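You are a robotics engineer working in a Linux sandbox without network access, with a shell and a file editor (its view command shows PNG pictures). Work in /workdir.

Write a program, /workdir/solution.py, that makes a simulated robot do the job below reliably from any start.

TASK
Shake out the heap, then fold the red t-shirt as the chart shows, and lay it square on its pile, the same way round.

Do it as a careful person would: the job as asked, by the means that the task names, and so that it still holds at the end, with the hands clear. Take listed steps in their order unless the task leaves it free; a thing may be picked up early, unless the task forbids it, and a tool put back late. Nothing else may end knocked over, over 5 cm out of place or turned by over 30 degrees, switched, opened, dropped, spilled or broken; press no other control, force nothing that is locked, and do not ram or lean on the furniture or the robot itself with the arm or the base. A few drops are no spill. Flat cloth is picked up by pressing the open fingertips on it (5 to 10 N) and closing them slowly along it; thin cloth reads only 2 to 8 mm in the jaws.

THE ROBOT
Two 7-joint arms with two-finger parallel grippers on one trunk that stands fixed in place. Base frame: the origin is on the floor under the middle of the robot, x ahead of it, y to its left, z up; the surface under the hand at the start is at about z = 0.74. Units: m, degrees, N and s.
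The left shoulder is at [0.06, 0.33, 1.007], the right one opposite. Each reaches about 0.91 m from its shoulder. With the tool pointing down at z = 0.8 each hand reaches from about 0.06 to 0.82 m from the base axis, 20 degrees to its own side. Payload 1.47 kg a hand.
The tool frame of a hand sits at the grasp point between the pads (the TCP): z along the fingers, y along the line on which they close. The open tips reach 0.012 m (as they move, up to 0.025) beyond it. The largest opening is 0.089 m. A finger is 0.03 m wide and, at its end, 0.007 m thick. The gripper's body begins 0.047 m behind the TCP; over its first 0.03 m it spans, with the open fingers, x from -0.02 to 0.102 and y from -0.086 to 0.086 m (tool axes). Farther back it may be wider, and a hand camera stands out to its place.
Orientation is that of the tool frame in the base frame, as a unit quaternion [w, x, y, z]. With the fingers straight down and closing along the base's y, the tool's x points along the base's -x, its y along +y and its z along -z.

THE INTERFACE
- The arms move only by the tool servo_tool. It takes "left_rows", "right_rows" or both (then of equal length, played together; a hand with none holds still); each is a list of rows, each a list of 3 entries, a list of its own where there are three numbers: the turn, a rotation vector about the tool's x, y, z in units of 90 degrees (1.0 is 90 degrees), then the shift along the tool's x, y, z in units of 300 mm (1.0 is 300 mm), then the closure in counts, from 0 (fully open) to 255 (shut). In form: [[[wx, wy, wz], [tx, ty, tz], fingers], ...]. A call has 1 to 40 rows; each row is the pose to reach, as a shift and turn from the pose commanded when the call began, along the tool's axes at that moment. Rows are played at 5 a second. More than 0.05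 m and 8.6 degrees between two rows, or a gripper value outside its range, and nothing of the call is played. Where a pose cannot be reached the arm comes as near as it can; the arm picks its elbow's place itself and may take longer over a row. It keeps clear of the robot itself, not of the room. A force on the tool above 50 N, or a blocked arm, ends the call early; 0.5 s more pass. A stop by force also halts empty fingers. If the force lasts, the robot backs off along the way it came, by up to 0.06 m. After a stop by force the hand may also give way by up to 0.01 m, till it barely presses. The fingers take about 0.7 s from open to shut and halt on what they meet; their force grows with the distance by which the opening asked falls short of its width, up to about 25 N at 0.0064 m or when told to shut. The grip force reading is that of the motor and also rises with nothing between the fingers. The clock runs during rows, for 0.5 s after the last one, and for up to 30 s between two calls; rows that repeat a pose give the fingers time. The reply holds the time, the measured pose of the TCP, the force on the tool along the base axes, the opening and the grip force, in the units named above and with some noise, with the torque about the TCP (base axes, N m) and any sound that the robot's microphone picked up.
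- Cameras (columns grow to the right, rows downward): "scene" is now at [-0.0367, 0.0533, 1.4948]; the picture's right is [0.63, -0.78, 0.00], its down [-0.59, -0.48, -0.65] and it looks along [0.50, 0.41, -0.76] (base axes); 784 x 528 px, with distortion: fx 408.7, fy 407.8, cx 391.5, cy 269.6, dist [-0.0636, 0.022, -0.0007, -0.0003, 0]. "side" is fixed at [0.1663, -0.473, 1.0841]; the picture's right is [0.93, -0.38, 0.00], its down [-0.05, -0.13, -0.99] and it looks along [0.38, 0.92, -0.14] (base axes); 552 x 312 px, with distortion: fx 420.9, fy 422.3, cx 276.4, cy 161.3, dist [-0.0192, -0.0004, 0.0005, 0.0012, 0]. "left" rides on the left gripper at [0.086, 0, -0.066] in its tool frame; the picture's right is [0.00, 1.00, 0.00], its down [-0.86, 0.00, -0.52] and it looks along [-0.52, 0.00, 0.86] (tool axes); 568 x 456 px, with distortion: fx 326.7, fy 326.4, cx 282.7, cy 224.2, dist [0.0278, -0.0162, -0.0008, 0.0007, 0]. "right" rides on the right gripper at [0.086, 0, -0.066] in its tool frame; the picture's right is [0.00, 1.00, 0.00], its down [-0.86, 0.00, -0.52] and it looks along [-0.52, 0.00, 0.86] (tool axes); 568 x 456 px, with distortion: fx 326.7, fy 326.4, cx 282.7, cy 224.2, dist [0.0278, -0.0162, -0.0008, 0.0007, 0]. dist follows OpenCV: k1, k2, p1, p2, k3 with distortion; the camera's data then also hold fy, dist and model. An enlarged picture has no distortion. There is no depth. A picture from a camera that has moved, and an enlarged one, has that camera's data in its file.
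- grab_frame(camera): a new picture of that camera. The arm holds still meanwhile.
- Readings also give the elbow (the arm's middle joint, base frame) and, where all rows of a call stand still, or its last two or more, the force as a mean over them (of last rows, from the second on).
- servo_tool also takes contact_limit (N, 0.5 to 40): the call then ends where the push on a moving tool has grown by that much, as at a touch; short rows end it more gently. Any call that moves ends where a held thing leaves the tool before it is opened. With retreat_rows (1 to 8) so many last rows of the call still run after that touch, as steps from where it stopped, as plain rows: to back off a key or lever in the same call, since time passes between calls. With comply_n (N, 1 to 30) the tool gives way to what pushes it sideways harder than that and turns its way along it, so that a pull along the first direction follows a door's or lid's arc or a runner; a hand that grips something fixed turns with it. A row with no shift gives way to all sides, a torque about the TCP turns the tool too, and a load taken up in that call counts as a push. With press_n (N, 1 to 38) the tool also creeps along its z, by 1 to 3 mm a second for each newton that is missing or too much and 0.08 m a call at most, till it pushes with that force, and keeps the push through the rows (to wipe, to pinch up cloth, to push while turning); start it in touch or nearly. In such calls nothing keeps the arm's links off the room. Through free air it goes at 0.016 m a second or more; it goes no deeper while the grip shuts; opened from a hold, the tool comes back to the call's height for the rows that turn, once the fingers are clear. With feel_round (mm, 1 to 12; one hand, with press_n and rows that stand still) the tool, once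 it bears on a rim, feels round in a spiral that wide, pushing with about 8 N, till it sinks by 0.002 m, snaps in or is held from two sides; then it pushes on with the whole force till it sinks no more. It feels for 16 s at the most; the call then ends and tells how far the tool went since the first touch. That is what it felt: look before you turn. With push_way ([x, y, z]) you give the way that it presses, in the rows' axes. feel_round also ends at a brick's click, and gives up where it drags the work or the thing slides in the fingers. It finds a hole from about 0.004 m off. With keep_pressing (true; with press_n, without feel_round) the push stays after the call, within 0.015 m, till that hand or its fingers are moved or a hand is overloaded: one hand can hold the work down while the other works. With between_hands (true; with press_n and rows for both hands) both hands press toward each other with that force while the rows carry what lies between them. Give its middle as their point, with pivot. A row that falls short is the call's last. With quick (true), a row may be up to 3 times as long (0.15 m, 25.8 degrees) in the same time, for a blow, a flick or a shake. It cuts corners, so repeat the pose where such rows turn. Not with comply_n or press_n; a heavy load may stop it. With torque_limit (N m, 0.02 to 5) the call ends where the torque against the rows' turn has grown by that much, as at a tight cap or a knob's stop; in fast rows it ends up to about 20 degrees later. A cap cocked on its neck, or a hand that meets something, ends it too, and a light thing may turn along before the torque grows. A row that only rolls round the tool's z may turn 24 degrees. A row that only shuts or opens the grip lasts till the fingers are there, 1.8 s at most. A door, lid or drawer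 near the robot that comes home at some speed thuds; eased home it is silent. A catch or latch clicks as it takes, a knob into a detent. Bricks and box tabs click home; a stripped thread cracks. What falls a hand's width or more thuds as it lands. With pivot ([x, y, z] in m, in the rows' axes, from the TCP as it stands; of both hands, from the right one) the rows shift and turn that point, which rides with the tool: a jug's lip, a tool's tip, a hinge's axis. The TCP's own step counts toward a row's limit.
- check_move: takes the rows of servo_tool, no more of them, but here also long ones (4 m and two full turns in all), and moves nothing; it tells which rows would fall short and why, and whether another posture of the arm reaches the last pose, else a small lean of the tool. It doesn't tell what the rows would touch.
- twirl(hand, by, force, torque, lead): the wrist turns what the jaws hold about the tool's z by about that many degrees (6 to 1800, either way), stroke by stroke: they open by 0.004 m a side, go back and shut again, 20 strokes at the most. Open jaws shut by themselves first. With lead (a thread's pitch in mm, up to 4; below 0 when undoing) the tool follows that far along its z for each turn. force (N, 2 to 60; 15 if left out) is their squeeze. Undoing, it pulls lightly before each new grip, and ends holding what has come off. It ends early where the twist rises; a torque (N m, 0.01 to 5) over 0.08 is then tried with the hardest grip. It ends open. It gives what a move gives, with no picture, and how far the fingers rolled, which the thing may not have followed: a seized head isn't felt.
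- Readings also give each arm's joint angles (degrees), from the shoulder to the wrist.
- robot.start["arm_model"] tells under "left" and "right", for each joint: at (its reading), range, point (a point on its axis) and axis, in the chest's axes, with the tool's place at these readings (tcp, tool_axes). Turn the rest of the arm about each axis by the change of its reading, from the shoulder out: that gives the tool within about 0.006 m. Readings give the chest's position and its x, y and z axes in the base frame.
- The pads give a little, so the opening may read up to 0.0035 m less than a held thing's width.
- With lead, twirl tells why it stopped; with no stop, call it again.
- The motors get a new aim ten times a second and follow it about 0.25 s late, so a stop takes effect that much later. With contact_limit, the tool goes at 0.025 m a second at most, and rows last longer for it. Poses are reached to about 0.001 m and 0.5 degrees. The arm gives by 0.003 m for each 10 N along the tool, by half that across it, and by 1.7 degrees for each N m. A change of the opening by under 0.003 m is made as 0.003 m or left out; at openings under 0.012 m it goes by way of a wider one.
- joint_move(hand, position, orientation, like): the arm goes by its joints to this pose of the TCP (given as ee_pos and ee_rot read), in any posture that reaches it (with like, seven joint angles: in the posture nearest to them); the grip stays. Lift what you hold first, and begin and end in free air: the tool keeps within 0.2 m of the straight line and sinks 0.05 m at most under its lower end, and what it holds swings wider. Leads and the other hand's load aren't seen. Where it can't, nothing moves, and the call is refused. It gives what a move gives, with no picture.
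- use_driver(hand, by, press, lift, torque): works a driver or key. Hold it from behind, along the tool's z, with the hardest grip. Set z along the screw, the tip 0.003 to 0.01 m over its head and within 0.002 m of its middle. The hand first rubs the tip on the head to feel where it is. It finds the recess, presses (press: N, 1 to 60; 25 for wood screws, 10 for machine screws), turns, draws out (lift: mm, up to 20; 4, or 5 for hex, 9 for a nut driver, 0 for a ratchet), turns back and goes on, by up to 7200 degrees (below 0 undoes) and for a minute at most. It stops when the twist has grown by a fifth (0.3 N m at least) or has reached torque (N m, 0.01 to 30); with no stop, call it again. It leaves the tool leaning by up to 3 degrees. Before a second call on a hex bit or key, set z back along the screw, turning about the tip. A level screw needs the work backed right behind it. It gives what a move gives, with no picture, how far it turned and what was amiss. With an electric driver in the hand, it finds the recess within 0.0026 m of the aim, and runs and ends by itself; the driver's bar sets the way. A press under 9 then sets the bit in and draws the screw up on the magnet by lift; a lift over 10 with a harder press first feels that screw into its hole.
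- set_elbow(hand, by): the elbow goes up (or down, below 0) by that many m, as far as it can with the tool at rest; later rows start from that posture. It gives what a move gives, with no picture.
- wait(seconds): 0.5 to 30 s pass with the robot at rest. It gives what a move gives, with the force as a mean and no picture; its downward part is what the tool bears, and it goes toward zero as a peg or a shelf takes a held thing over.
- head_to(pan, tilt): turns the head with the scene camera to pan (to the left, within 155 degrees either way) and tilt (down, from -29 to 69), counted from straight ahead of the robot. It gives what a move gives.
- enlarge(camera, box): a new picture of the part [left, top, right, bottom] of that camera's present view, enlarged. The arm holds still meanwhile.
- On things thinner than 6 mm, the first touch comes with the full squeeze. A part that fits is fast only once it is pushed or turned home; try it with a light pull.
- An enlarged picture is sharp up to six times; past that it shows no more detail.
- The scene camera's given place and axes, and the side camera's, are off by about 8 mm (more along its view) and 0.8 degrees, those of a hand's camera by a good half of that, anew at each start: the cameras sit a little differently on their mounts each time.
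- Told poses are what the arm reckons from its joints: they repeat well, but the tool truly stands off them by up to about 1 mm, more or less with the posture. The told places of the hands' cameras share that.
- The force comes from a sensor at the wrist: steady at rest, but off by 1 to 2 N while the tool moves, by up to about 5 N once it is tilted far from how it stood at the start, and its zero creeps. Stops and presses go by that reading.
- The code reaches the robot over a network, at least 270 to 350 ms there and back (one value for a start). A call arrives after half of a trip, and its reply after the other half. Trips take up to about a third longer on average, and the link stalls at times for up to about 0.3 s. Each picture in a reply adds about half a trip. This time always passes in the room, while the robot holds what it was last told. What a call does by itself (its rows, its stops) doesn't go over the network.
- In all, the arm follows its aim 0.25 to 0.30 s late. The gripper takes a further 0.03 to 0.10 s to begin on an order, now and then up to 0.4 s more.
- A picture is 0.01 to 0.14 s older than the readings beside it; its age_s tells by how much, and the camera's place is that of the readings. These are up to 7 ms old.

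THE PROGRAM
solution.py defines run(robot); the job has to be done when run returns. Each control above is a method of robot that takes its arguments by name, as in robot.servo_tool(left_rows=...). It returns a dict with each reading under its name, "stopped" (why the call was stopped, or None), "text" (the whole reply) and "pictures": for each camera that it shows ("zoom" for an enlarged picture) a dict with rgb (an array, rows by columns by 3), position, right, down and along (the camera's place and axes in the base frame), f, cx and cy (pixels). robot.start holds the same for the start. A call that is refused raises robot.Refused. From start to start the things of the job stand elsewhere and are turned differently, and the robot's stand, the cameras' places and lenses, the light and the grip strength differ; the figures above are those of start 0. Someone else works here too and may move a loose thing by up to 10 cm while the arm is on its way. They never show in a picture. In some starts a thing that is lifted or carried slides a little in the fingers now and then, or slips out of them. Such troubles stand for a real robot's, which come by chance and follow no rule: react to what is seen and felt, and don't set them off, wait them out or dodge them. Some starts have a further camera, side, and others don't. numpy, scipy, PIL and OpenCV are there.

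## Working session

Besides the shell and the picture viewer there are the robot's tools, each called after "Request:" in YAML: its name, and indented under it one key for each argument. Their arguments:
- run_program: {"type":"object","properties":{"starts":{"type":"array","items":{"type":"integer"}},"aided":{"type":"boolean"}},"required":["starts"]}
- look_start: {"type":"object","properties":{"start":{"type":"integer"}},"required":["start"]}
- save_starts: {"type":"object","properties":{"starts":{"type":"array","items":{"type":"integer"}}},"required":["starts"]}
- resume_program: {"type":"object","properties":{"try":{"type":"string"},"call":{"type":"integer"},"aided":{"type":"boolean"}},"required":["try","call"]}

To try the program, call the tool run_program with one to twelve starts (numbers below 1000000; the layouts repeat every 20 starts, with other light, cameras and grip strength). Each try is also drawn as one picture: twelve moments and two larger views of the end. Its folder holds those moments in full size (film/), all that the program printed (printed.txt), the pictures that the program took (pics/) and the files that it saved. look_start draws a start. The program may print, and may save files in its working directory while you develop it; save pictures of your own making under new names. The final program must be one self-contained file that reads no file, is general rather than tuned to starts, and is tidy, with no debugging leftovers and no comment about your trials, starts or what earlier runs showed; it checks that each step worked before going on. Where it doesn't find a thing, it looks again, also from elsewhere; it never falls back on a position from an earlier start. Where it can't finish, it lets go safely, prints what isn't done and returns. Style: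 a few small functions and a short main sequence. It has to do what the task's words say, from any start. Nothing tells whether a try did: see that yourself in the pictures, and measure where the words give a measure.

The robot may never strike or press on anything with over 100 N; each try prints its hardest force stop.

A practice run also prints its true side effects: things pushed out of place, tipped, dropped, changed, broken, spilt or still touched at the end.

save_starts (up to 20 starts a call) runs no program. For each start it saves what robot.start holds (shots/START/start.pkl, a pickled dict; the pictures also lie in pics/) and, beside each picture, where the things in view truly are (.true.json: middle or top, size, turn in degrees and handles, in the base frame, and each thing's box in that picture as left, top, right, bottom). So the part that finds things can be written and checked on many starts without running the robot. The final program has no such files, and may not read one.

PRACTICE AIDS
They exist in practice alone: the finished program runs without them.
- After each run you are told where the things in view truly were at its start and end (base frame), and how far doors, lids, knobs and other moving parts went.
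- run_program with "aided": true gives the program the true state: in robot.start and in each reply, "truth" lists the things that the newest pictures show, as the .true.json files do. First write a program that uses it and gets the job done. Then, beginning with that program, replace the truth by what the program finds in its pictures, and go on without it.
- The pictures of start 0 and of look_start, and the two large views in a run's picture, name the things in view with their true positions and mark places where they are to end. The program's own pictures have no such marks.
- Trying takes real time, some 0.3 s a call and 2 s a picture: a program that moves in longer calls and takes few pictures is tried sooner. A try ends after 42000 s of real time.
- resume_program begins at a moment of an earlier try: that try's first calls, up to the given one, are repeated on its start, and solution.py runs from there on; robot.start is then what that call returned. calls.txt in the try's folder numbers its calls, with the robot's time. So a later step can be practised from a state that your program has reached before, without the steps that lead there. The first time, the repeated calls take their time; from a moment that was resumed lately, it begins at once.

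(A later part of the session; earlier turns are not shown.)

```bash
cd /workdir; ls; ls dev; wc -l dev/*.py; cat dev/lib.py
```

```text
dev
pics
runs
shots
solution.py
start0
cloth.py
e1.py
e2.py
e3.py
e4.py
jit.py
kin.py
lib.py
m1.png
m2.png
mk.sh
mock0.py
mont.py
ov.py
t.py
vis.py
  231 dev/cloth.py
   13 dev/e1.py
   20 dev/e2.py
   17 dev/e3.py
   97 dev/e4.py
  161 dev/jit.py
   24 dev/kin.py
  101 dev/lib.py
   45 dev/mock0.py
   17 dev/mont.py
    8 dev/ov.py
   16 dev/t.py
   33 dev/vis.py
  783 total
import numpy as np, cv2, time, json
from scipy.spatial.transform import Rotation as Rot, Slerp
from scipy import ndimage
HANDS = ('left', 'right')
TABLE = 0.74
SH = {'left': np.array([0.06, 0.33]), 'right': np.array([0.06, -0.33])}
LOG = open('log.txt', 'w'); T0 = time.time()
def log(*a):
    print(*a, file=LOG); LOG.flush()
np.set_printoptions(precision=4, suppress=True, linewidth=200)
def quat_mat(q): return Rot.from_quat([q[1], q[2], q[3], q[0]]).as_matrix()
def mat_quat(R):
    q = Rot.from_matrix(R).as_quat(); return [float(q[3]), float(q[0]), float(q[1]), float(q[2])]
def tool(az, tilt=0, roll=0):
    return Rot.from_euler('ZYZ', [az, -tilt, roll], degrees=True).as_matrix() @ np.diag([1., -1., -1.])
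def unit(az): return np.array([np.cos(np.radians(az)), np.sin(np.radians(az))])
def azim(v): return float(np.degrees(np.arctan2(v[1], v[0])))
def wrap(a): return (a + 180) % 360 - 180
def tip(g): return float(np.interp(g, [0, 80, 130, 170, 210, 255], [0.0122, 0.0208, 0.0237, 0.0249, 0.0253, 0.0245]))
def at(xy, h, az, tilt=0, g=255):
    """pose with the lowest edge of the finger tips h above the table at xy"""
    t = np.radians(tilt); L = tip(g)
    off = L * np.sin(t) - (0.011 * np.cos(t) * np.sign(t) if abs(tilt) > 3 else 0)
    return (np.r_[np.array(xy[:2]) - off * unit(az), TABLE + h + L * np.cos(t) + 0.011 * abs(np.sin(t))], tool(az, tilt), g)
def project(p, X):
    d = np.asarray(X, float) - p['position']
    z = d @ p['along']; zz = np.where(z > 1e-3, z, 1e-3); x = d @ p['right'] / zz; y = d @ p['down'] / zz
    k1, k2, p1, p2, k3 = p.get('dist', np.zeros(5))
    r2 = x * x + y * y; s = 1 + k1 * r2 + k2 * r2 * r2 + k3 * r2 ** 3
    uv = np.stack([p['f'] * (x * s + 2 * p1 * x * y + p2 * (r2 + 2 * x * x)) + p['cx'], p.get('fy', p['f']) * (y * s + p1 * (r2 + 2 * y * y) + 2 * p2 * x * y) + p['cy']], -1)
    uv[(z < 1e-3) | (r2 > 2.5)] = -1e4
    return uv
GX, GY = np.meshgrid(np.arange(0.12, 0.8, 0.002), np.arange(0.2, 1.05, 0.002), indexing='ij')
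def top(p, z=0.745):
    uv = project(p, np.stack([GX, GY, np.full_like(GX, z)], -1)).astype(np.float32)
    return cv2.remap(p['rgb'], uv[..., 0], uv[..., 1], cv2.INTER_LINEAR)
def red(im):
    im = im.astype(float); return (im[..., 0] > 1.9 * im[..., 1] + 3) & (im[..., 1] < 1.45 * im[..., 2] + 6)
def blob(p):
    m = red(top(p)) & (GY > 0.215) & (GX > 0.17); lab, n = ndimage.label(m)
    if n == 0: return np.array([[0.4, 0.4]])
    m = lab == 1 + np.argmax(ndimage.sum(m, lab, range(1, n + 1)))
    return np.c_[GX[m], GY[m]]
LAYOUT = [[0.3899,0.455],[0.4393,0.4784],[0.3562,0.533],[0.3687,0.524],[0.3942,0.5019],[0.3609,0.5366],[0.4407,0.4849],[0.3447,0.5318],[0.437,0.4698],[0.3772,0.4017],[0.3888,0.5323],[0.366,0.525],[0.3856,0.5089],[0.3537,0.5339],[0.4116,0.4905],[0.349,0.4554],[0.4111,0.44],[0.3214,0.4474],[0.3551,0.3989],[0.3615,0.4357]]
def layout(robot): return int(np.argmin(np.linalg.norm(np.array(LAYOUT) - robot.start['left_ee_pos'][:2], axis=1)))

class Bot:
    def __init__(s, robot):
        s.r = robot; s.last = robot.start; s.truth = None; s.note(robot.start)
        s.pose = {h: (None, None, 0 if robot.start[h + '_opening'] > 0.08 else 255) for h in HANDS}; s.sync()
    def note(s, r):
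        if 'time' in r: s.last = r
        t = next((t for t in r.get('truth', []) if t['name'] == 'red t-shirt'), None)
        if t: s.truth = t
        return r
    def C(s, i): return np.array(s.truth['own_corners'][i])
    def sync(s, hands=HANDS):
        for h in hands: s.pose[h] = (np.array(s.last[h + '_ee_pos']), quat_mat(s.last[h + '_ee_rot']), s.pose[h][2])
    def pic(s, cam):
        if cam == 'side' and 'side' not in s.r.start['pictures']: return None
        return s.note(s.r.grab_frame(camera=cam))['pictures'][cam]
    def play(s, tr, **kw):
        n = len(next(iter(tr.values())))
        for i in range(0, n, 40):
            args = {}; quick = False
            for h, t in tr.items():
                p0, R0, _ = s.pose[h]; t = t[i:i + 40]
                args[h + '_rows'] = [[(Rot.from_matrix(R0.T @ R).as_rotvec() / (np.pi / 2)).tolist(), (R0.T @ (p - p0) / 0.3).tolist(), int(round(g))] for p, R, g in t]
                for a, b in zip([s.pose[h]] + t, t):
                    quick |= bool(np.linalg.norm(a[0] - b[0]) > 0.0495 or np.degrees(Rot.from_matrix(a[1].T @ b[1]).magnitude()) > 8.5)
            if quick: args['quick'] = True
            s.note(s.r.servo_tool(**args, **kw))
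            for h, t in tr.items():
                s.pose[h] = t[i:i + 40][-1]
                err = np.linalg.norm(s.pose[h][0] - s.last[h + '_ee_pos'])
                if err > 0.006 and not kw.get('press_n') and not s.last['stopped']:
                    log('  short', h, round(err, 4), s.last['text'][-200:].replace('\n', '|') if 0 else '')
            if s.last['stopped'] or kw.get('press_n'):
                if s.last['stopped']: log('  stopped:', s.last['stopped'])
                s.sync(tr.keys())
                if s.last['stopped']: break
        return s.last
    def go(s, *legs, v=0.24, w=42, **kw):
        hands = sorted({h for l in legs for h in l if h in HANDS})
        cur = {h: s.pose[h] for h in hands}; tr = {h: [] for h in hands}
        for l in legs:
            tg = {}
            for h in hands:
                t = tuple(l.get(h, ())) + (None,) * 3
                tg[h] = (cur[h][0] if t[0] is None else np.array(t[0], float), cur[h][1] if t[1] is None else t[1], cur[h][2] if t[2] is None else t[2])
            n = max(max(np.linalg.norm(tg[h][0] - cur[h][0]) / l.get('v', v), np.degrees(Rot.from_matrix(cur[h][1].T @ tg[h][1]).magnitude()) / l.get('w', w)) for h in hands) * 5
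            n = max(int(np.ceil(n - 1e-6)), l.get('n', 1))
            for h in hands:
                a, b = cur[h], tg[h]; sl = Slerp([0, 1], Rot.from_matrix([a[1], b[1]]))
                tr[h] += [(a[0] + (b[0] - a[0]) * k / n, sl(k / n).as_matrix(), a[2] + (b[2] - a[2]) * k / n) for k in range(1, n + 1)]
            cur = tg
        return s.play(tr, **kw)
    def show(s, tag=''):
        l = s.last
        log(tag, 't', l['time'], 'real', round(time.time() - T0), *[f"| {h[0]} p{l[h+'_ee_pos']} F{l[h+'_ft_force']} o{l[h+'_opening']} gf{l[h+'_grip_force']} q{[round(q) for q in l[h+'_joint angles']]}" for h in HANDS])
        if s.truth: log('     truth', s.truth['own_corners'], 'neck', s.truth['neck'], 'open', s.truth['lies_open'], 'top', s.truth['top_z'], {k: v for k, v in s.truth.items() if k not in ('own_corners', 'neck', 'lies_open', 'top_z', 'name', 'centre', 'corners', 'box')})
```

```bash
cd /workdir; cat dev/cloth.py; cat dev/kin.py; cat dev/mock0.py
```

```text
"""Stand-in cloth model for development (XPBD, two sewn panels)."""
import numpy as np, cv2
from scipy.spatial import Delaunay, cKDTree
from jit import C
f32=lambda a:np.ascontiguousarray(a,np.float32); i32=lambda a:np.ascontiguousarray(a,np.int32)
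v4=lambda a:f32(np.concatenate([a,np.zeros(np.shape(a)[:-1]+(1,))],-1))
HALF=np.array([(0.047,0),(0.125,-0.035),(0.228,-0.105),(0.176,-0.188),(0.15,-0.168),(0.15,-0.425)])
def mesh(h=0.0125):
    def seg(a,b): n=max(1,round(np.linalg.norm(b-a)/h)); return [a+(b-a)*k/n for k in range(n)]
    P=[];T=[];side=[];key={}
    for sd,depth in ((0,0.04),(1,0.014)):
        n=5 if sd==0 else 4
        pts=[np.array([0.047*np.sin(t),-depth*np.cos(t)]) for t in np.linspace(0,np.pi/2,n+1)[:-1]] if sd==0 else [np.array([0.047*u,-depth*(1-u*u)]) for u in np.linspace(0,1,n+1)[:-1]]
        sewn=[False]*n
        for i,sw in enumerate([1,1,0,1,1]):
            q=seg(HALF[i],HALF[i+1]); pts+=q; sewn+=[True]+[bool(sw)]*(len(q)-1)
        q=seg(HALF[-1],np.array([0,HALF[-1,1]]))+[np.array([0,HALF[-1,1]])]; pts+=q; sewn+=[True]+[False]*(len(q)-1)
        pts=np.array(pts); B=np.r_[pts,pts[-2:0:-1]*[-1,1]]; sewn=sewn+sewn[-2:0:-1]; poly=f32(B*1000)
        G=np.array([((i+0.5*(j%2))*h,HALF[-1,1]+(j+0.0)*h*0.866) for i in range(-25,25) for j in range(1,45)])
        G=G[[cv2.pointPolygonTest(poly,(float(x*1000),float(y*1000)),True)>h*550 for x,y in G]]
        A=np.r_[B,G]
        for it in range(6):
            t=Delaunay(A).simplices; t=t[[cv2.pointPolygonTest(poly,tuple(map(float,A[k].mean(0)*1000)),True)>0.5 for k in t]]
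            if it<5:
                S=np.zeros_like(A); c=np.zeros(len(A))
                for a in range(3): np.add.at(S,t[:,a],A[t].sum(1)-A[t[:,a]]); np.add.at(c,t[:,a],2)
                A[len(B):]=(S/np.maximum(c,1)[:,None])[len(B):]
        ids=[]
        for i,p in enumerate(A):
            k=tuple(np.round(p,5)) if i<len(B) and sewn[i] else (sd,i)
            if k not in key: key[k]=len(P); P.append([p[0],p[1],0 if i<len(B) and sewn[i] else 1-2*sd])
            ids.append(key[k])
        t=np.array(ids)[t]; T+=list(t if sd==0 else t[:,::-1]); side+=[sd]*len(t)
    return np.array(P),np.array(T),np.array(side)
PT='''
        a=x[j0]; ab=x[j1]-a; ac=x[j2]-a; ap=p-a
        d1=dot(ab,ap); d2=dot(ac,ap); e1=dot(ab,ab); e2=dot(ab,ac); e3=dot(ac,ac)
        den=1.0/(e1*e3-e2*e2+1e-14); u=(e3*d1-e2*d2)*den; v=(e1*d2-e2*d1)*den
        if v<0.0: u=fmin(fmax(d1/e1,0.0),1.0); v=0.0
        elif u<0.0: v=fmin(fmax(d2/e3,0.0),1.0); u=0.0
        elif u+v>1.0: v=fmin(fmax((d2-d1+e1-e2)/(e1+e3-2.0*e2),0.0),1.0); u=1.0-v
        s=ap-ab*u-ac*v; dd=dot(s,s)
'''
EE='''
        a=x[i0]; ab=x[j0]-a; p=x[j1]; ac=x[j2]-p; ap=a-p
        e1=dot(ab,ab); e2=dot(ab,ac); e3=dot(ac,ac); d1=dot(ab,ap); d2=dot(ac,ap)
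        u=fmin(fmax((e2*d2-d1*e3)/(e1*e3-e2*e2+1e-13),0.0),1.0); v=fmin(fmax((e2*u+d2)/e3,0.0),1.0); u=fmin(fmax((e2*v-d1)/e1,0.0),1.0)
        s=ap+ab*u-ac*v; dd=dot(s,s)
'''
ind=lambda t,n:t.replace('\n','\n'+'    '*n)
BROAD=C(f'''def broad(x:V,uv:V,n:int,T:I,nt:int,E:I,ne:int,BE:I,nb:int,head:I,nxt:I,cand:I,cnt:I,R:float,cap:int):
    m=0
    for mode in range(2):
        for c in range(65536): head[c]=-1
        np=n
        if mode==1: np=nb
        for i in range(np):
            if mode==0: p=x[i]*62.5
            else: p=(x[BE[2*i]]+x[BE[2*i+1]])*31.25
            c=(toint(X(p))&63)+(toint(Y(p))&31)*64+(toint(Z(p))&31)*2048
            nxt[i]=head[c]; head[c]=i
        nq=nt
        if mode==1: nq=ne
        for t in range(nq):
            if mode==0: j0=T[3*t]; j1=T[3*t+1]; j2=T[3*t+2]; RR=R
            else: j1=E[2*t]; j2=E[2*t+1]; j0=j1; RR=R+0.006
            lo=fmin(fmin(x[j0],x[j1]),x[j2])-RR; hi=fmax(fmax(x[j0],x[j1]),x[j2])+RR
            cen=(uv[j0]+uv[j1]+uv[j2])*0.3333
            for cz in range(toint(Z(lo)*62.5),toint(Z(hi)*62.5)+1):
              for cy in range(toint(Y(lo)*62.5),toint(Y(hi)*62.5)+1):
                for cx in range(toint(X(lo)*62.5),toint(X(hi)*62.5)+1):
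                    k=head[(cx&63)+(cy&31)*64+(cz&31)*2048]
                    while k>=0:
                        i0=k; k=nxt[k]
                        if mode==0:
                            p=x[i0]; s=fmax(fmax(lo-p,p-hi),0.0)
                            if dot(s,s)>0.0: continue
                            s=uv[i0]-cen
                            if dot(s,s)<0.00036 or i0==j0 or i0==j1 or i0==j2: continue{ind(PT,5)}
                        else:
                            j0=BE[2*i0+1]; i0=BE[2*i0]; s=(uv[i0]+uv[j0])*0.5-cen
                            if dot(s,s)<0.0005: continue{ind(EE,5)}
                        if dd<R*R and m<cap:
                            cand[4*m]=i0; cand[4*m+1]=j0; cand[4*m+2]=j1; cand[4*m+3]=j2; m+=1
        cnt[mode]=m
    return m''')
FINE=C(f'''def fine(x:V,w:F,cand:I,cnt:I,ci:I,cw:V,cn:V,cs:F,R:float):
    m=0; npt=cnt[0]
    for k in range(cnt[1]):
        i0=cand[4*k]; j0=cand[4*k+1]; j1=cand[4*k+2]; j2=cand[4*k+3]
        if k<npt:
            p=x[i0]{ind(PT,1)}
            if dd>R*R: continue
            q=vec(1.0,u+v-1.0,-u,-v)
        else:{ind(EE,1)}
            if dd>R*R: continue
            q=vec(1.0-u,u,v-1.0,-v)
        den=dot(q*q,vec(w[i0],w[j0],w[j1],w[j2]))
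        if den<0.02 or dd<1e-12: continue
        ci[4*m]=i0; ci[4*m+1]=j0; ci[4*m+2]=j1; ci[4*m+3]=j2; cw[2*m]=q; cw[2*m+1]=q*vec(w[i0],w[j0],w[j1],w[j2])/fmax(den,0.3); cn[m]=s/sqrt(dd); m+=1
    cnt[2]=m
    return m''')
STEP=C('''def step(x:V,xp:V,vv:V,w:F,kv:V,n:int,E:I,L:F,ne:int,Bi:I,Bk:V,nb:int,ci:I,cw:V,cn:V,cnt:I,S:I,ns:int,box:V,nbox:int,par:F,ex:V,nsub:int):
    dt=par[0]; h=par[1]; mu=par[2]; mut=par[3]; damp=par[4]; ks=par[5]; kc=par[6]; ez=vec(0.0,0.0,1.0); g=ez*dt*9.81; tz=par[7]
    for sub in range(nsub):
        for i in range(n):
            p=x[i]; xp[i]=p
            if w[i]>0.0: x[i]=p+(vv[i]*damp-g+ex[i]*dt)*dt
            else: x[i]=p+kv[i]*dt
        for k in range(nb):
            i0=Bi[4*k]; i1=Bi[4*k+1]; i2=Bi[4*k+2]; i3=Bi[4*k+3]; q=Bk[2*k]; r=Bk[2*k+1]
            a=x[i0]; b=x[i1]; c=x[i2]; d=x[i3]
            s=(b-a)*Y(q)+(c-a)*Z(q)+(d-a)*W(q)
            x[i0]=a-s*(X(r)*w[i0]); x[i1]=b-s*(Y(r)*w[i1]); x[i2]=c-s*(Z(r)*w[i2]); x[i3]=d-s*(W(r)*w[i3])
        for k in range(ne):
            i0=E[2*k]; i1=E[2*k+1]; a=x[i0]; b=x[i1]; s=b-a; l=sqrt(dot(s,s)+1e-14); e=l-L[k]
            s=s*((fmax(e,0.0)*ks+fmin(e,0.0)*kc)/l)
            x[i0]=a+s*w[i0]; x[i1]=b-s*w[i1]
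        for k in range(cnt[2]):
            i0=ci[4*k]; i1=ci[4*k+1]; i2=ci[4*k+2]; i3=ci[4*k+3]; q=cw[2*k]; nn=cn[k]
            a=x[i0]; b=x[i1]; c=x[i2]; d=x[i3]
            e=h-dot((b-a)*Y(q)+(c-a)*Z(q)+(d-a)*W(q),nn)
            if e<=0.0: continue
            s=(a-xp[i0])*X(q)+(b-xp[i1])*Y(q)+(c-xp[i2])*Z(q)+(d-xp[i3])*W(q); l=dot(s,nn); s=s-nn*l
            e=fmin(e,fmax(-l,0.0)+0.00003)
            s=nn*e-s*fmin(1.0,mu*e/sqrt(dot(s,s)+1e-20)); r=cw[2*k+1]
            x[i0]=a+s*X(r); x[i1]=b+s*Y(r); x[i2]=c+s*Z(r); x[i3]=d+s*W(r)
        for j in range(nbox):
            box[7*j]=box[7*j]+box[7*j+5]*dt
            o=box[7*j]; ax=box[7*j+1]; ay=box[7*j+2]; az=box[7*j+3]; hs=box[7*j+4]; bm=X(box[7*j+6]); rad=Y(box[7*j+6])
            for k in range(cnt[4+j]):
                i0=S[2*(j*ns+k)]; i1=S[2*(j*ns+k)+1]; p=(x[i0]+x[i1])*0.5-o
                q=vec(dot(p,ax),dot(p,ay),dot(p,az)); r=q-fmin(fmax(q,-hs),hs); l=dot(r,r)
                if l>rad*rad: continue
                if l>1e-12: l=sqrt(l); r=r/l; e=rad-l
                else:
                    d=hs-fabs(q); r=q/(fabs(q)+1e-12)
                    if X(d)<Y(d) and X(d)<Z(d): r=r*vec(1.0,0.0,0.0); e=X(d)+rad
                    elif Y(d)<Z(d): r=r*vec(0.0,1.0,0.0); e=Y(d)+rad
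                    else: r=r*ez; e=Z(d)+rad
                nn=ax*X(r)+ay*Y(r)+az*Z(r)
                s=(x[i0]+x[i1]-xp[i0]-xp[i1])*0.5-box[7*j+5]*dt; l=dot(s,nn); s=s-nn*l; e=fmin(e,fmax(-l,0.0)+0.00003)
                s=nn*e-s*fmin(1.0,bm*e/sqrt(dot(s,s)+1e-20))
                a=x[i0]+s*w[i0]; b=x[i1]+s*w[i1]; x[i0]=a; x[i1]=b
        for i in range(n):
            p=x[i]; e=tz-Z(p)
            if e>0.0 and w[i]>0.0:
                s=p-xp[i]; s=s-ez*Z(s); p=p+ez*e-s*fmin(1.0,mut*e/sqrt(dot(s,s)+1e-20)); x[i]=p
            vv[i]=(p-xp[i])/dt
    return 0''')
AIR=C('''def air(x:V,vv:V,ex:V,n:int,T:I,nt:int,E:I,ne:int,w:F,cd:float,visc:float):
    for i in range(n): ex[i]=0.0
    for t in range(nt):
        i0=T[3*t]; i1=T[3*t+1]; i2=T[3*t+2]; nn=cross(x[i1]-x[i0],x[i2]-x[i0]); nn=nn/sqrt(dot(nn,nn)+1e-20)
        vn=dot(vv[i0]+vv[i1]+vv[i2],nn)*0.3333; s=nn*(vn*fabs(vn)*cd); ex[i0]=ex[i0]-s; ex[i1]=ex[i1]-s; ex[i2]=ex[i2]-s
    for k in range(ne):
        i0=E[2*k]; i1=E[2*k+1]; s=(vv[i1]-vv[i0])*visc; vv[i0]=vv[i0]+s*w[i0]; vv[i1]=vv[i1]-s*w[i1]
    return 0''')
NEAR=C('''def near(x:V,E:I,ne:int,S:I,ns:int,box:V,nbox:int,cnt:I,R:float):
    for j in range(nbox):
        m=0; o=box[7*j]; ax=box[7*j+1]; ay=box[7*j+2]; az=box[7*j+3]; hs=box[7*j+4]; n2=ne
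        if Z(box[7*j+6])>0.0: n2=toint(Z(box[7*j+6]))
        for k in range(n2):
            p=(x[E[2*k]]+x[E[2*k+1]])*0.5-o; q=vec(dot(p,ax),dot(p,ay),dot(p,az)); r=q-fmin(fmax(q,-hs),hs)
            if dot(r,r)<R*R and m<ns: S[2*(j*ns+m)]=E[2*k]; S[2*(j*ns+m)+1]=E[2*k+1]; m+=1
        cnt[4+j]=m
    return 0''')
RAST=C('''def rast(p:V,at:V,T:I,nt:int,zb:F,out:V,w:int,h:int):
    for t in range(nt):
        a=p[T[3*t]]; b=p[T[3*t+1]]; c=p[T[3*t+2]]; lo=fmin(fmin(a,b),c); hi=fmax(fmax(a,b),c)
        if Z(lo)<=0.0: continue
        ab=b-a; ac=c-a; den=X(ab)*Y(ac)-Y(ab)*X(ac)
        if fabs(den)<1e-6: continue
        for y in range(toint(fmax(Y(lo)+1.0,0.0)),toint(fmin(Y(hi)+1.0,tofloat(h)))):
            for x in range(toint(fmax(X(lo)+1.0,0.0)),toint(fmin(X(hi)+1.0,tofloat(w)))):
                dx=tofloat(x)-X(a); dy=tofloat(y)-Y(a); u=(dx*Y(ac)-dy*X(ac))/den; v=(X(ab)*dy-Y(ab)*dx)/den
                if u<-0.001 or v<-0.001 or u+v>1.001: continue
                z=Z(a+ab*u+ac*v)
                if z>zb[y*w+x]: zb[y*w+x]=z; out[y*w+x]=(at[3*t]*((1.0-u-v)*Z(a))+at[3*t+1]*(u*Z(b))+at[3*t+2]*(v*Z(c)))/z
    return 0''')
ORG=np.array([0.45,0.4,0.74])
class Cloth:
    def __init__(s,bend=0.016,mu=0.6,mut=0.5,seam=0.0,h=0.002,dt=0.000625,damp=1.2,kc=0.1,sp=0.0125):
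        s.P,s.T,s.side=mesh(sp); P,T=s.P,s.T; n=s.n=len(P); s.dt=dt; s.h=h; rng=np.random.default_rng(0)
        ed={}
        for ti,t in enumerate(T):
            for a in range(3): ed.setdefault((min(t[a],t[a-1]),max(t[a],t[a-1])),[]).append((t[a-2],s.side[ti]))
        keys=list(ed); keys=[keys[i] for i in rng.permutation(len(keys))]
        s.E=i32(keys); s.L=f32(np.linalg.norm(P[s.E[:,0],:2]-P[s.E[:,1],:2],axis=1))
        s.BE=i32([k for k in keys if len(ed[k])==1 or ed[k][0][1]!=ed[k][1][1]])
        Bi=[];Bk=[]; A=np.abs(np.cross(P[T[:,1]]*[1,1,0]-P[T[:,0]]*[1,1,0],P[T[:,2]]*[1,1,0]-P[T[:,0]]*[1,1,0])[:,2]).sum()/2; am=A/n
        for k in keys:
            if len(ed[k])!=2: continue
            ids=[k[0],k[1],ed[k][0][0],ed[k][1][0]]; a,b,c,d=P[ids,:2]; e=b-a; l=np.linalg.norm(e); e=e/l
            cr=lambda p:abs(e[0]*(p-a)[1]-e[1]*(p-a)[0]); h1,h2=cr(c),cr(d); t1,t2=(c-a)@e/l,(d-a)@e/l
            st=seam if ed[k][0][1]!=ed[k][1][1] else 1
            if st==0: continue
            q=np.array([-(1-t1)/h1-(1-t2)/h2,-t1/h1-t2/h2,1/h1,1/h2]); kk=st*9.81*bend**3*2*l/(h1+h2)/am*dt*dt
            Bi.append(ids); Bk+=[q,q*kk/(1+kk*q@q)]
        s.Bi=i32(Bi); s.Bk=f32(Bk); s.Ti=i32(T); s.uv=v4(P*[1,1,0.013]); s.SE=i32(np.r_[np.c_[np.arange(n),np.arange(n)],s.E])
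        s.x=v4(P*[1,1,h*0.55]+[0,0.2,0.003]); s.xp=s.x.copy(); s.v=np.zeros((n,4),'f'); s.kv=s.v.copy(); s.ex=s.v.copy(); s.w=np.ones(n,'f')
        s.cap=150000; s.head=np.zeros(65536,'i'); s.nxt=np.zeros(n,'i'); s.cand=np.zeros((s.cap,4),'i'); s.cnt=np.zeros(32,'i'); s.ci=s.cand.copy(); s.cw=np.zeros((2*s.cap,4),'f'); s.cn=np.zeros((s.cap,4),'f')
        s.ns=2500; s.S=np.zeros((10*s.ns,2),'i'); s.box=np.zeros((70,4),'f'); s.nbox=0; s.par=f32([dt,h,mu,mut,1-damp*dt,0.5,kc*0.5,0.001]); s.x0=None; s.age=0
    @property
    def X(s): return s.x[:,:3]+ORG
    def set(s,X): s.x[:,:3]=X-ORG; s.v[:]=0; s.x0=None
    def boxes(s,bs):
        s.nbox=len(bs)
        for j,(o,R,hs,v,mu,coarse) in enumerate(bs):
            s.box[7*j,:3]=o-ORG; s.box[7*j+1:7*j+4,:3]=R.T; s.box[7*j+4,:3]=hs; s.box[7*j+5,:3]=v; s.box[7*j+6,:3]=(mu,0.0015,s.n if coarse else 0)
    def advance(s,blocks=4,sub=4):
        NEAR(s.x,s.SE,len(s.SE),s.S,s.ns,s.box,s.nbox,s.cnt,0.012)
        AIR(s.x,s.v,s.ex,s.n,s.Ti,len(s.Ti),s.E,len(s.E),s.w,0.3,0.06)
        for _ in range(blocks):
            if s.x0 is not None:
                d=s.x-s.x0; m=d.mean(0); d=d-m; s.age+=1
            if s.x0 is None or np.einsum('ij,ij->i',d,d).max()>0.0045**2 or s.age>40:
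                BROAD(s.x,s.uv,s.n,s.Ti,len(s.Ti),s.E,len(s.E),s.BE,len(s.BE),s.head,s.nxt,s.cand,s.cnt,0.0065,s.cap); s.x0=s.x.copy(); s.age=0
            FINE(s.x,s.w,s.cand,s.cnt,s.ci,s.cw,s.cn,s.L,s.h+0.0012)
            STEP(s.x,s.xp,s.v,s.w,s.kv,s.n,s.E,s.L,len(s.E),s.Bi,s.Bk,len(s.Bi),s.ci,s.cw,s.cn,s.cnt,s.S,s.ns,s.box,s.nbox,s.par,s.ex,sub)
    def vid(s,u,v): return int(np.argmin(np.linalg.norm(s.P[:,:2]-[u,v],axis=1)))
if __name__=='__main__':
    import time
    c=Cloth(); print(c.n,len(c.T),len(c.E),len(c.BE)); t=time.time()
    for i in range(100): c.advance()
    print(time.time()-t,c.cnt[:3],c.X[:,2].min(),c.X[:,2].max(),np.abs(c.v).max())
    k=np.linalg.norm(c.P[:,:2]-HALF[2],axis=1)<0.025; c.w[k]=0; c.kv[k,2]=0.25; t=time.time()
    for i in range(400):
        if i==250: c.kv[:]=0
        c.advance()
    print(time.time()-t,c.cnt[:3],c.X[:,2].min(),c.X[:,2].max(),np.abs(c.v).max())
import numpy as np, pickle
from scipy.spatial.transform import Rotation as Rot
from scipy.optimize import least_squares
S=pickle.load(open('/workdir/shots/0/start.pkl','rb')); AM=S['arm_model']; CH=np.array([0,0,1.007])
def rod(a,t):
    K=np.array([[0,-a[2],a[1]],[a[2],0,-a[0]],[-a[1],a[0],0]]); return np.eye(3)+np.sin(t)*K+(1-np.cos(t))*K@K
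def fk(h,q,full=False):
    m=AM[h]; R=np.eye(3); t=np.zeros(3); pts=[];axs=[]
    for i in range(7):
        a=np.array(m['axis'][i]); a/=np.linalg.norm(a); p=np.array(m['point'][i])
        pts.append(R@p+t+CH); axs.append(R@a)
        Ri=rod(a,np.radians(q[i]-m['at'][i])); t=R@(p-Ri@p)+t; R=R@Ri
    P=R@np.array(m['tcp'])+t+CH; RR=R@np.array(m['tool_axes']).T
    return (P,RR,np.array(pts),np.array(axs)) if full else (P,RR)
def ik(h,p,R,q0=None,it=80):
    m=AM[h]; q=np.array(m['at'] if q0 is None else q0,float); rg=np.array(m['range'])
    for _ in range(it):
        P,RR,pts,axs=fk(h,q,True)
        e=np.r_[p-P,0.3*Rot.from_matrix(R@RR.T).as_rotvec()]
        if np.linalg.norm(e)<2e-4: break
        J=np.r_[np.cross(axs,P-pts).T,0.3*axs.T]
        Jp=J.T@np.linalg.inv(J@J.T+1e-3*np.eye(6)); dq=Jp@e+(np.eye(7)-Jp@J)@(-0.1*np.radians(q)*np.array([0,0,1,0,1,0,0]))*(_<it/2); dq*=min(1,0.3/np.abs(dq).max())
        q=np.clip(q+np.degrees(dq),rg[:,0],rg[:,1])
    return q,np.linalg.norm(e)
import sys, os, pickle, numpy as np, runpy
sys.path.insert(0,'/workdir/dev')
from kin import *
class Refused(Exception): pass
class Mock:
    Refused=Refused
    def __init__(s,i):
        s.start=pickle.load(open(f'/workdir/shots/{i}/start.pkl','rb'))
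        import json
        s.tr=json.load(open(f'/workdir/shots/{i}/pics/000_left.true.json'))['things']; s.start['truth']=s.tr
        s.q={h:np.array(s.start[h+'_joint angles']) for h in('left','right')}; s.cmd={h:fk(h,s.q[h]) for h in s.q}; s.t=0; s.g={h:0 for h in s.q}
    def reply(s):
        r=dict(s.start); r['time']=round(s.t,1)
        for h in s.q:
            P,R=fk(h,s.q[h]); q=Rot.from_matrix(R).as_quat()
            r[h+'_ee_pos']=P.round(4).tolist(); r[h+'_ee_rot']=[q[3],q[0],q[1],q[2]]; r[h+'_joint angles']=s.q[h].round(1).tolist()
        return r
    def servo_tool(s,quick=False,**kw):
        k=3 if quick else 1
        for h in s.q:
            rows=kw.get(h+'_rows')
            if not rows: continue
            assert len(rows)<=40
            p0,R0=s.cmd[h]; pp,RR=p0,R0; worst=0
            for w,t,g in rows:
                p=p0+R0@np.array(t)*0.3; R=R0@Rot.from_rotvec(np.array(w)*np.pi/2).as_matrix()
                assert np.linalg.norm(p-pp)<=0.05*k and np.degrees(Rot.from_matrix(RR.T@R).magnitude())<=8.6*k and 0<=g<=255
                s.q[h],e=ik(h,p,R,s.q[h]); pp,RR=p,R
                if e>max(worst,0.002): worst=e; wp=(p.round(3),s.q[h].round())
            if worst: print('  MOCK short',h,'t',round(s.t,1),round(worst,3),wp)
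            s.cmd[h]=(pp,RR); n=len(rows)
        s.t+=n*0.2+0.85
        return s.reply()
    def joint_move(s,hand,position,orientation,like=None):
        o=orientation; R=Rot.from_quat([o[1],o[2],o[3],o[0]]).as_matrix()
        s.q[hand],e=ik(hand,np.array(position),R,like if like is not None else s.q[hand],300); s.cmd[hand]=(np.array(position),R); s.t+=3
        if e>0.002: print('MOCK jm short',hand,e)
        return s.reply()
    def grab_frame(s,camera): s.t+=0.45; return {'pictures':s.start['pictures'],'truth':s.tr}
    def head_to(s,**k): s.t+=1.3; return s.reply()
    def wait(s,seconds): s.t+=seconds+0.85; return s.reply()
if __name__=='__main__':
    os.makedirs('/tmp/m',exist_ok=True); os.chdir('/tmp/m')
    for i in sys.argv[1:]:
        m=Mock(int(i)); runpy.run_path('/workdir/solution.py')['run'](m); print('start',i,'time',round(m.t,1))
```

```bash
cd /workdir; cat dev/e4.py; cat dev/vis.py; cat dev/ov.py; cat dev/mk.sh; ls runs; ls runs/005_start9 runs/005_start9/pics
```

```text
LOOK = (np.array([0.40, 0.52, 1.27]), tool(0, 22), 0)
def P(h, p, tilt, g=None): return (np.array(p, float), tool(azim(np.array(p[:2]) - SH[h]), tilt), g)
RPARK = P('right', [0.45, 0.0, 1.05], 15, 0)
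def up(pose, d): return (pose[0] + [0, 0, d], pose[1], pose[2])
def pinch(b, spec, mode='pos', g0=110, h0=0.002):
    """spec: hand -> (xy, az, tilt)"""
    legs = [{**{h: at(xy, 0.12, az, t, g0) for h, (xy, az, t) in spec.items()}, 'v': 0.45, 'w': 100},
            {h: at(xy, 0.02, az, t, g0) for h, (xy, az, t) in spec.items()}]
    if mode == 'pos':
        legs += [{**{h: at(xy, h0, az, t, g0) for h, (xy, az, t) in spec.items()}, 'n': 2}]
        b.go(*legs); b.show('down')
        b.go(*[{h: at(xy, h0 - 0.001, az, t, g) for h, (xy, az, t) in spec.items()} for g in np.linspace(g0, 255, 6)[1:]], {'n': 1})
    else:
        legs += [{**{h: at(xy, h0 + 0.002, az, t, g0) for h, (xy, az, t) in spec.items()}, 'n': 2}]
        b.go(*legs); b.show('down')
        b.go({**{h: (None, None, 255) for h in spec}, 'n': 5}, press_n=7)
    b.show('pinched')
def shake(b, hands, d, n=3):
    legs = []
    for i in range(n):
        legs += [{h: (b.pose[h][0] + d,) for h in hands}, {h: (b.pose[h][0],) for h in hands}]
    b.go(*legs, {'n': 2}, v=0.74)
def look(b, *first):
    b.go(*first, {'left': LOOK, 'v': 0.5, 'w': 100}, {'n': 1}); p = b.pic('left'); b.show('look'); return p
def hang(b, xy, d):
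    b.go({'left': up(b.pose['left'], 0.12)}, {'left': (np.r_[xy, 1.38], tool(10, 40)), 'v': 0.35, 'w': 60}); b.show('hung'); b.pic('side')
    shake(b, ['left'], d); b.pic('scene'); b.pic('side'); b.show('shaken')
def drag(b):
    b.go({'left': ([0.38, 0.36, 1.22], tool(20, 35))}, {'left': ([0.36, 0.62, 0.92], tool(40, 15))}, {'left': at([0.34, 0.93], 0.03, 60, 10)}, v=0.3)
    return look(b, {'left': (None, None, 60), 'n': 2}, {'left': (b.pose['left'][0] + [0, 0, 0.1],)})
def lay2(b, sep, xs, xe, yr, ztop, d, kind=0):
    tr, tl = tool(56, 30), tool(20, 15)
    b.go({h: up(b.pose[h], 0.12) for h in HANDS},
         {'right': ([0.42, 0.2, ztop], tr), 'left': ([0.42, 0.2 + sep, ztop], tl), 'v': 0.3, 'w': 60})
    b.show('two'); b.pic('scene')
    shake(b, HANDS, d); b.pic('scene'); b.pic('side'); b.show('two shaken')
    sgn = np.sign(xe - xs)
    b.go({'right': P('right', [xs, yr - (0.06 if xs > 0.5 else 0), 1.17], 70 if xs > 0.5 else 35), 'left': P('left', [xs, yr + sep - (0.06 if xs > 0.5 else 0), 1.17], 40 if xs > 0.5 else 15)},
         {'right': P('right', [xs + 0.4 * (xe - xs), yr, 0.95], 35), 'left': P('left', [xs + 0.4 * (xe - xs), yr + sep, 0.95], 15)},
         {'right': at([xe, yr], 0.012, 47 if xe > 0.5 else 70, 40 if xe > 0.5 else 5), 'left': at([xe, yr + sep], 0.012, 35, 5)}, v=0.3)
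    b.show('laid')
    return look(b, {'left': (None, None, 60), 'right': (None, None, 60), 'n': 2}, {h: (b.pose[h][0] + [0, -0.02 * (h == 'right'), 0.1],) for h in HANDS}, {'right': RPARK, 'left': (b.pose['left'][0] + [0.05, 0, 0.3],), 'v': 0.6, 'w': 100})
def rspec(xy):
    d = np.linalg.norm(xy[:2] - SH['right'])
    return (xy[:2], azim(xy[:2] - SH['right']), float(np.interp(d, [0.68, 0.76, 0.81, 0.84], [0, 18, 32, 45])))
def lspec(xy):
    d = np.linalg.norm(xy[:2] - SH['left'])
    return (xy[:2], azim(xy[:2] - SH['left']), float(np.interp(d, [0.68, 0.76, 0.81, 0.84], [0, 18, 32, 45])))
def inward(p, c, d=0.015):
    v = np.array(c[:2]) - p[:2]; return p[:2] + d * v / np.linalg.norm(v)
def run(robot):
    b = Bot(robot); k = layout(robot); log('layout', k)
    b.note(robot.joint_move(hand='right', position=RPARK[0].tolist(), orientation=mat_quat(RPARK[1]), like=[40, 0, 0, 100, 0, 60, 0]))
    b.note(robot.joint_move(hand='left', position=LOOK[0].tolist(), orientation=mat_quat(LOOK[1]), like=[-25, -20, 0, 90, 0, 80, 0])); b.sync()
    b.note(robot.head_to(pan=38, tilt=42))
    pts = blob(b.pic('left')); b.show('start')
    mode = 'press' if k in (1, 7, 10) else 'pos'
    d = [np.array(v) for v in ([0, 0, -0.14], [0.1, 0, -0.08])][k % 2]
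    if k < 4:
        c = pts.mean(0) + [[0, 0], [0.03, 0.02], [-0.04, 0], [0, -0.04]][k]
        pinch(b, {'left': (c, 0, 0)}, mode, 60, 0.02)
        hang(b, [0.40, 0.36], d); pts = blob(drag(b))
        for rep in range(2):
            tail = pts[np.argmax(np.linalg.norm(pts - [0.34, 0.93], axis=1))]; log('tail', tail)
            c = pts[np.linalg.norm(pts - tail, axis=1) < 0.03].mean(0)
            if rep == 0:
                pinch(b, {'left': (c, 60, 0)}, mode); hang(b, [0.40, 0.36], d); pts = blob(drag(b))
        head = pts[np.argmax(np.linalg.norm(pts - tail, axis=1))]; c2 = pts[np.linalg.norm(pts - head, axis=1) < 0.03].mean(0)
        sep = float(np.linalg.norm(c - c2)); log('sep', sep, c, c2)
        pinch(b, {'right': rspec(c), 'left': lspec(c2)}, mode)
        lay2(b, min(sep - 0.01, 0.55), 0.6, 0.3, 0.3, 1.22, d)
        return
    cen = b.truth['centre']
    ir, il = (2, 3) if b.C(2)[1] < b.C(3)[1] else (3, 2)
    if k < 8:
        pinch(b, {'left': lspec(inward(b.C(il), cen))}, mode, 110, 0.004)
        hang(b, [0.40, 0.36], d)
        if k < 6:
            b.pic('scene'); q = b.C(ir) + [0, 0, 0.012]; R = tool(63, 70); z = R[:, 2]
            b.go({'right': (q - 0.12 * z, R, 0)}, v=0.4, w=80); b.pic('right'); q = b.C(ir) + [0, 0, 0.012]
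            b.go({'right': (q - 0.005 * z, R, 0)}, {'right': (None, None, 255), 'n': 3}); b.show('air'); b.pic('side')
            b.go({'right': P('right', [0.42, 0.17, 1.1], 35), 'left': P('left', [0.42, 0.55, 1.12], 20)})
        else:
            drag(b); cen = b.truth['centre']
            pinch(b, {'right': rspec(inward(b.C(ir), cen)), 'left': lspec(inward(b.C(il), cen))}, mode)
    else:
        pinch(b, {'right': rspec(inward(b.C(ir), cen)), 'left': lspec(inward(b.C(il), cen))}, mode, 110, 0.004)
    if k in (4, 6, 8, 9): lay2(b, 0.40, 0.63, 0.28, 0.28, 1.22, d)
    else: lay2(b, 0.40, 0.27, 0.62, 0.27, 1.22, d)
    b.pic('scene')
    if k >= 8:
        cen = b.truth['centre']; ir, il = (0, 1) if b.C(0)[1] < b.C(1)[1] else (1, 0)
        if np.linalg.norm(b.C(ir)[:2] - SH['right']) < 0.86:
            pinch(b, {'right': rspec(inward(b.C(ir), cen, 0.02)), 'left': lspec(inward(b.C(il), cen, 0.02))}, mode)
            lay2(b, 0.26, 0.63, 0.25, 0.33, 1.25, d)
        else:
            pinch(b, {'left': lspec(inward(b.C(ir), cen, 0.02))}, mode); hang(b, [0.40, 0.36], d); drag(b)
import numpy as np, cv2, json
def load(path):
    p=json.load(open(path.replace('.png','.json')))
    for k in ('position','right','down','along','dist'):
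        if k in p: p[k]=np.array(p[k],float)
    p['rgb']=cv2.imread(path)[:,:,::-1].copy(); return p
def project(p,X):
    X=np.asarray(X,float); d=X-p['position']
    z=d@p['along']; zz=np.where(z>1e-3,z,1e-3); x=d@p['right']/zz; y=d@p['down']/zz
    k1,k2,p1,p2,k3=p.get('dist',np.zeros(5))
    r2=x*x+y*y; s=1+k1*r2+k2*r2*r2+k3*r2**3
    xd=x*s+2*p1*x*y+p2*(r2+2*x*x); yd=y*s+p1*(r2+2*y*y)+2*p2*x*y
    uv=np.stack([p['f']*xd+p['cx'],p.get('fy',p['f'])*yd+p['cy']],-1)
    uv[(z<1e-3)|(r2>2.5)]=-1e4
    return uv
def ray(p,uv):
    uv=np.asarray(uv,float); K=np.array([[p['f'],0,p['cx']],[0,p.get('fy',p['f']),p['cy']],[0,0,1]])
    n=cv2.undistortPoints(uv.reshape(-1,1,2),K,np.asarray(p.get('dist',np.zeros(5)),float)).reshape(uv.shape)
    return n[...,:1]*p['right']+n[...,1:]*p['down']+p['along']
def onplane(p,uv,z=0.74):
    d=ray(p,uv); return p['position']+d*((z-p['position'][2])/d[...,2:])
def ortho(p,x0=0.1,x1=1.0,y0=-0.2,y1=1.2,res=0.002,z=0.74):
    xs=np.arange(x1,x0,-res); ys=np.arange(y1,y0,-res)
    X=np.stack(list(np.meshgrid(xs,ys,indexing='ij'))+[np.full((len(xs),len(ys)),z)],-1)
    uv=project(p,X).astype(np.float32)
    return cv2.remap(p['rgb'],uv[...,0],uv[...,1],cv2.INTER_LINEAR)
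def grid(im,x0=0.1,x1=1.0,y0=-0.2,y1=1.2,res=0.002,st=0.1):
    im=im.copy()
    for x in np.arange(np.ceil(x0/st)*st,x1,st):
        r=int(round((x1-x)/res)); im[max(r,0):r+1,::4]=(0,0,255); cv2.putText(im,'%.2f'%x,(2,r-2),0,0.35,(0,0,255),1)
    for y in np.arange(np.ceil(y0/st)*st,y1,st):
        c=int(round((y1-y)/res)); im[::4,max(c,0):c+1]=(0,0,255); cv2.putText(im,'%.2f'%y,(c+2,10),0,0.35,(0,0,255),1)
    return im
import sys,glob; sys.path.insert(0,'/workdir/dev')
from vis import *; from mont import mont
def orth(f,res=0.002,box=(0.15,0.8,0.15,1.02),z=0.745,g=True):
    p=load(f); a=dict(x0=box[0],x1=box[1],y0=box[2],y1=box[3],res=res)
    im=ortho(p,z=z,**a); return (grid(im,**a) if g else im)[:,:,::-1].copy()
if __name__=='__main__':
    fs=sys.argv[3:]; w=int(sys.argv[2])
    mont([orth(f,0.87/w) for f in fs],'/workdir/dev/m1.png',int(sys.argv[1]),w,[f[5:].replace('/pics','') for f in fs])
#!/bin/bash
cat /workdir/dev/lib.py "$@" > /workdir/solution.py
002_start0
003_start0
004_start0
004_start1
004_start10
004_start11
004_start2
004_start3
004_start4
004_start5
004_start6
004_start7
004_start8
004_start9
005_start0
005_start1
005_start10
005_start11
005_start2
005_start3
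005_start4
005_start5
005_start6
005_start7
005_start8
005_start9
runs/005_start9:
calls.txt
film
film.png
log.txt
pics
printed.txt
solution.py

runs/005_start9/pics:
000_left.json
000_left.png
000_right.json
000_right.png
000_scene.json
000_scene.png
000_side.json
000_side.png
005_left.json
005_left.png
011_scene.json
011_scene.png
013_scene.json
013_scene.png
014_side.json
014_side.png
018_left.json
018_left.png
019_scene.json
019_scene.png
024_scene.json
024_scene.png
026_scene.json
026_scene.png
027_side.json
027_side.png
031_left.json
031_left.png
```

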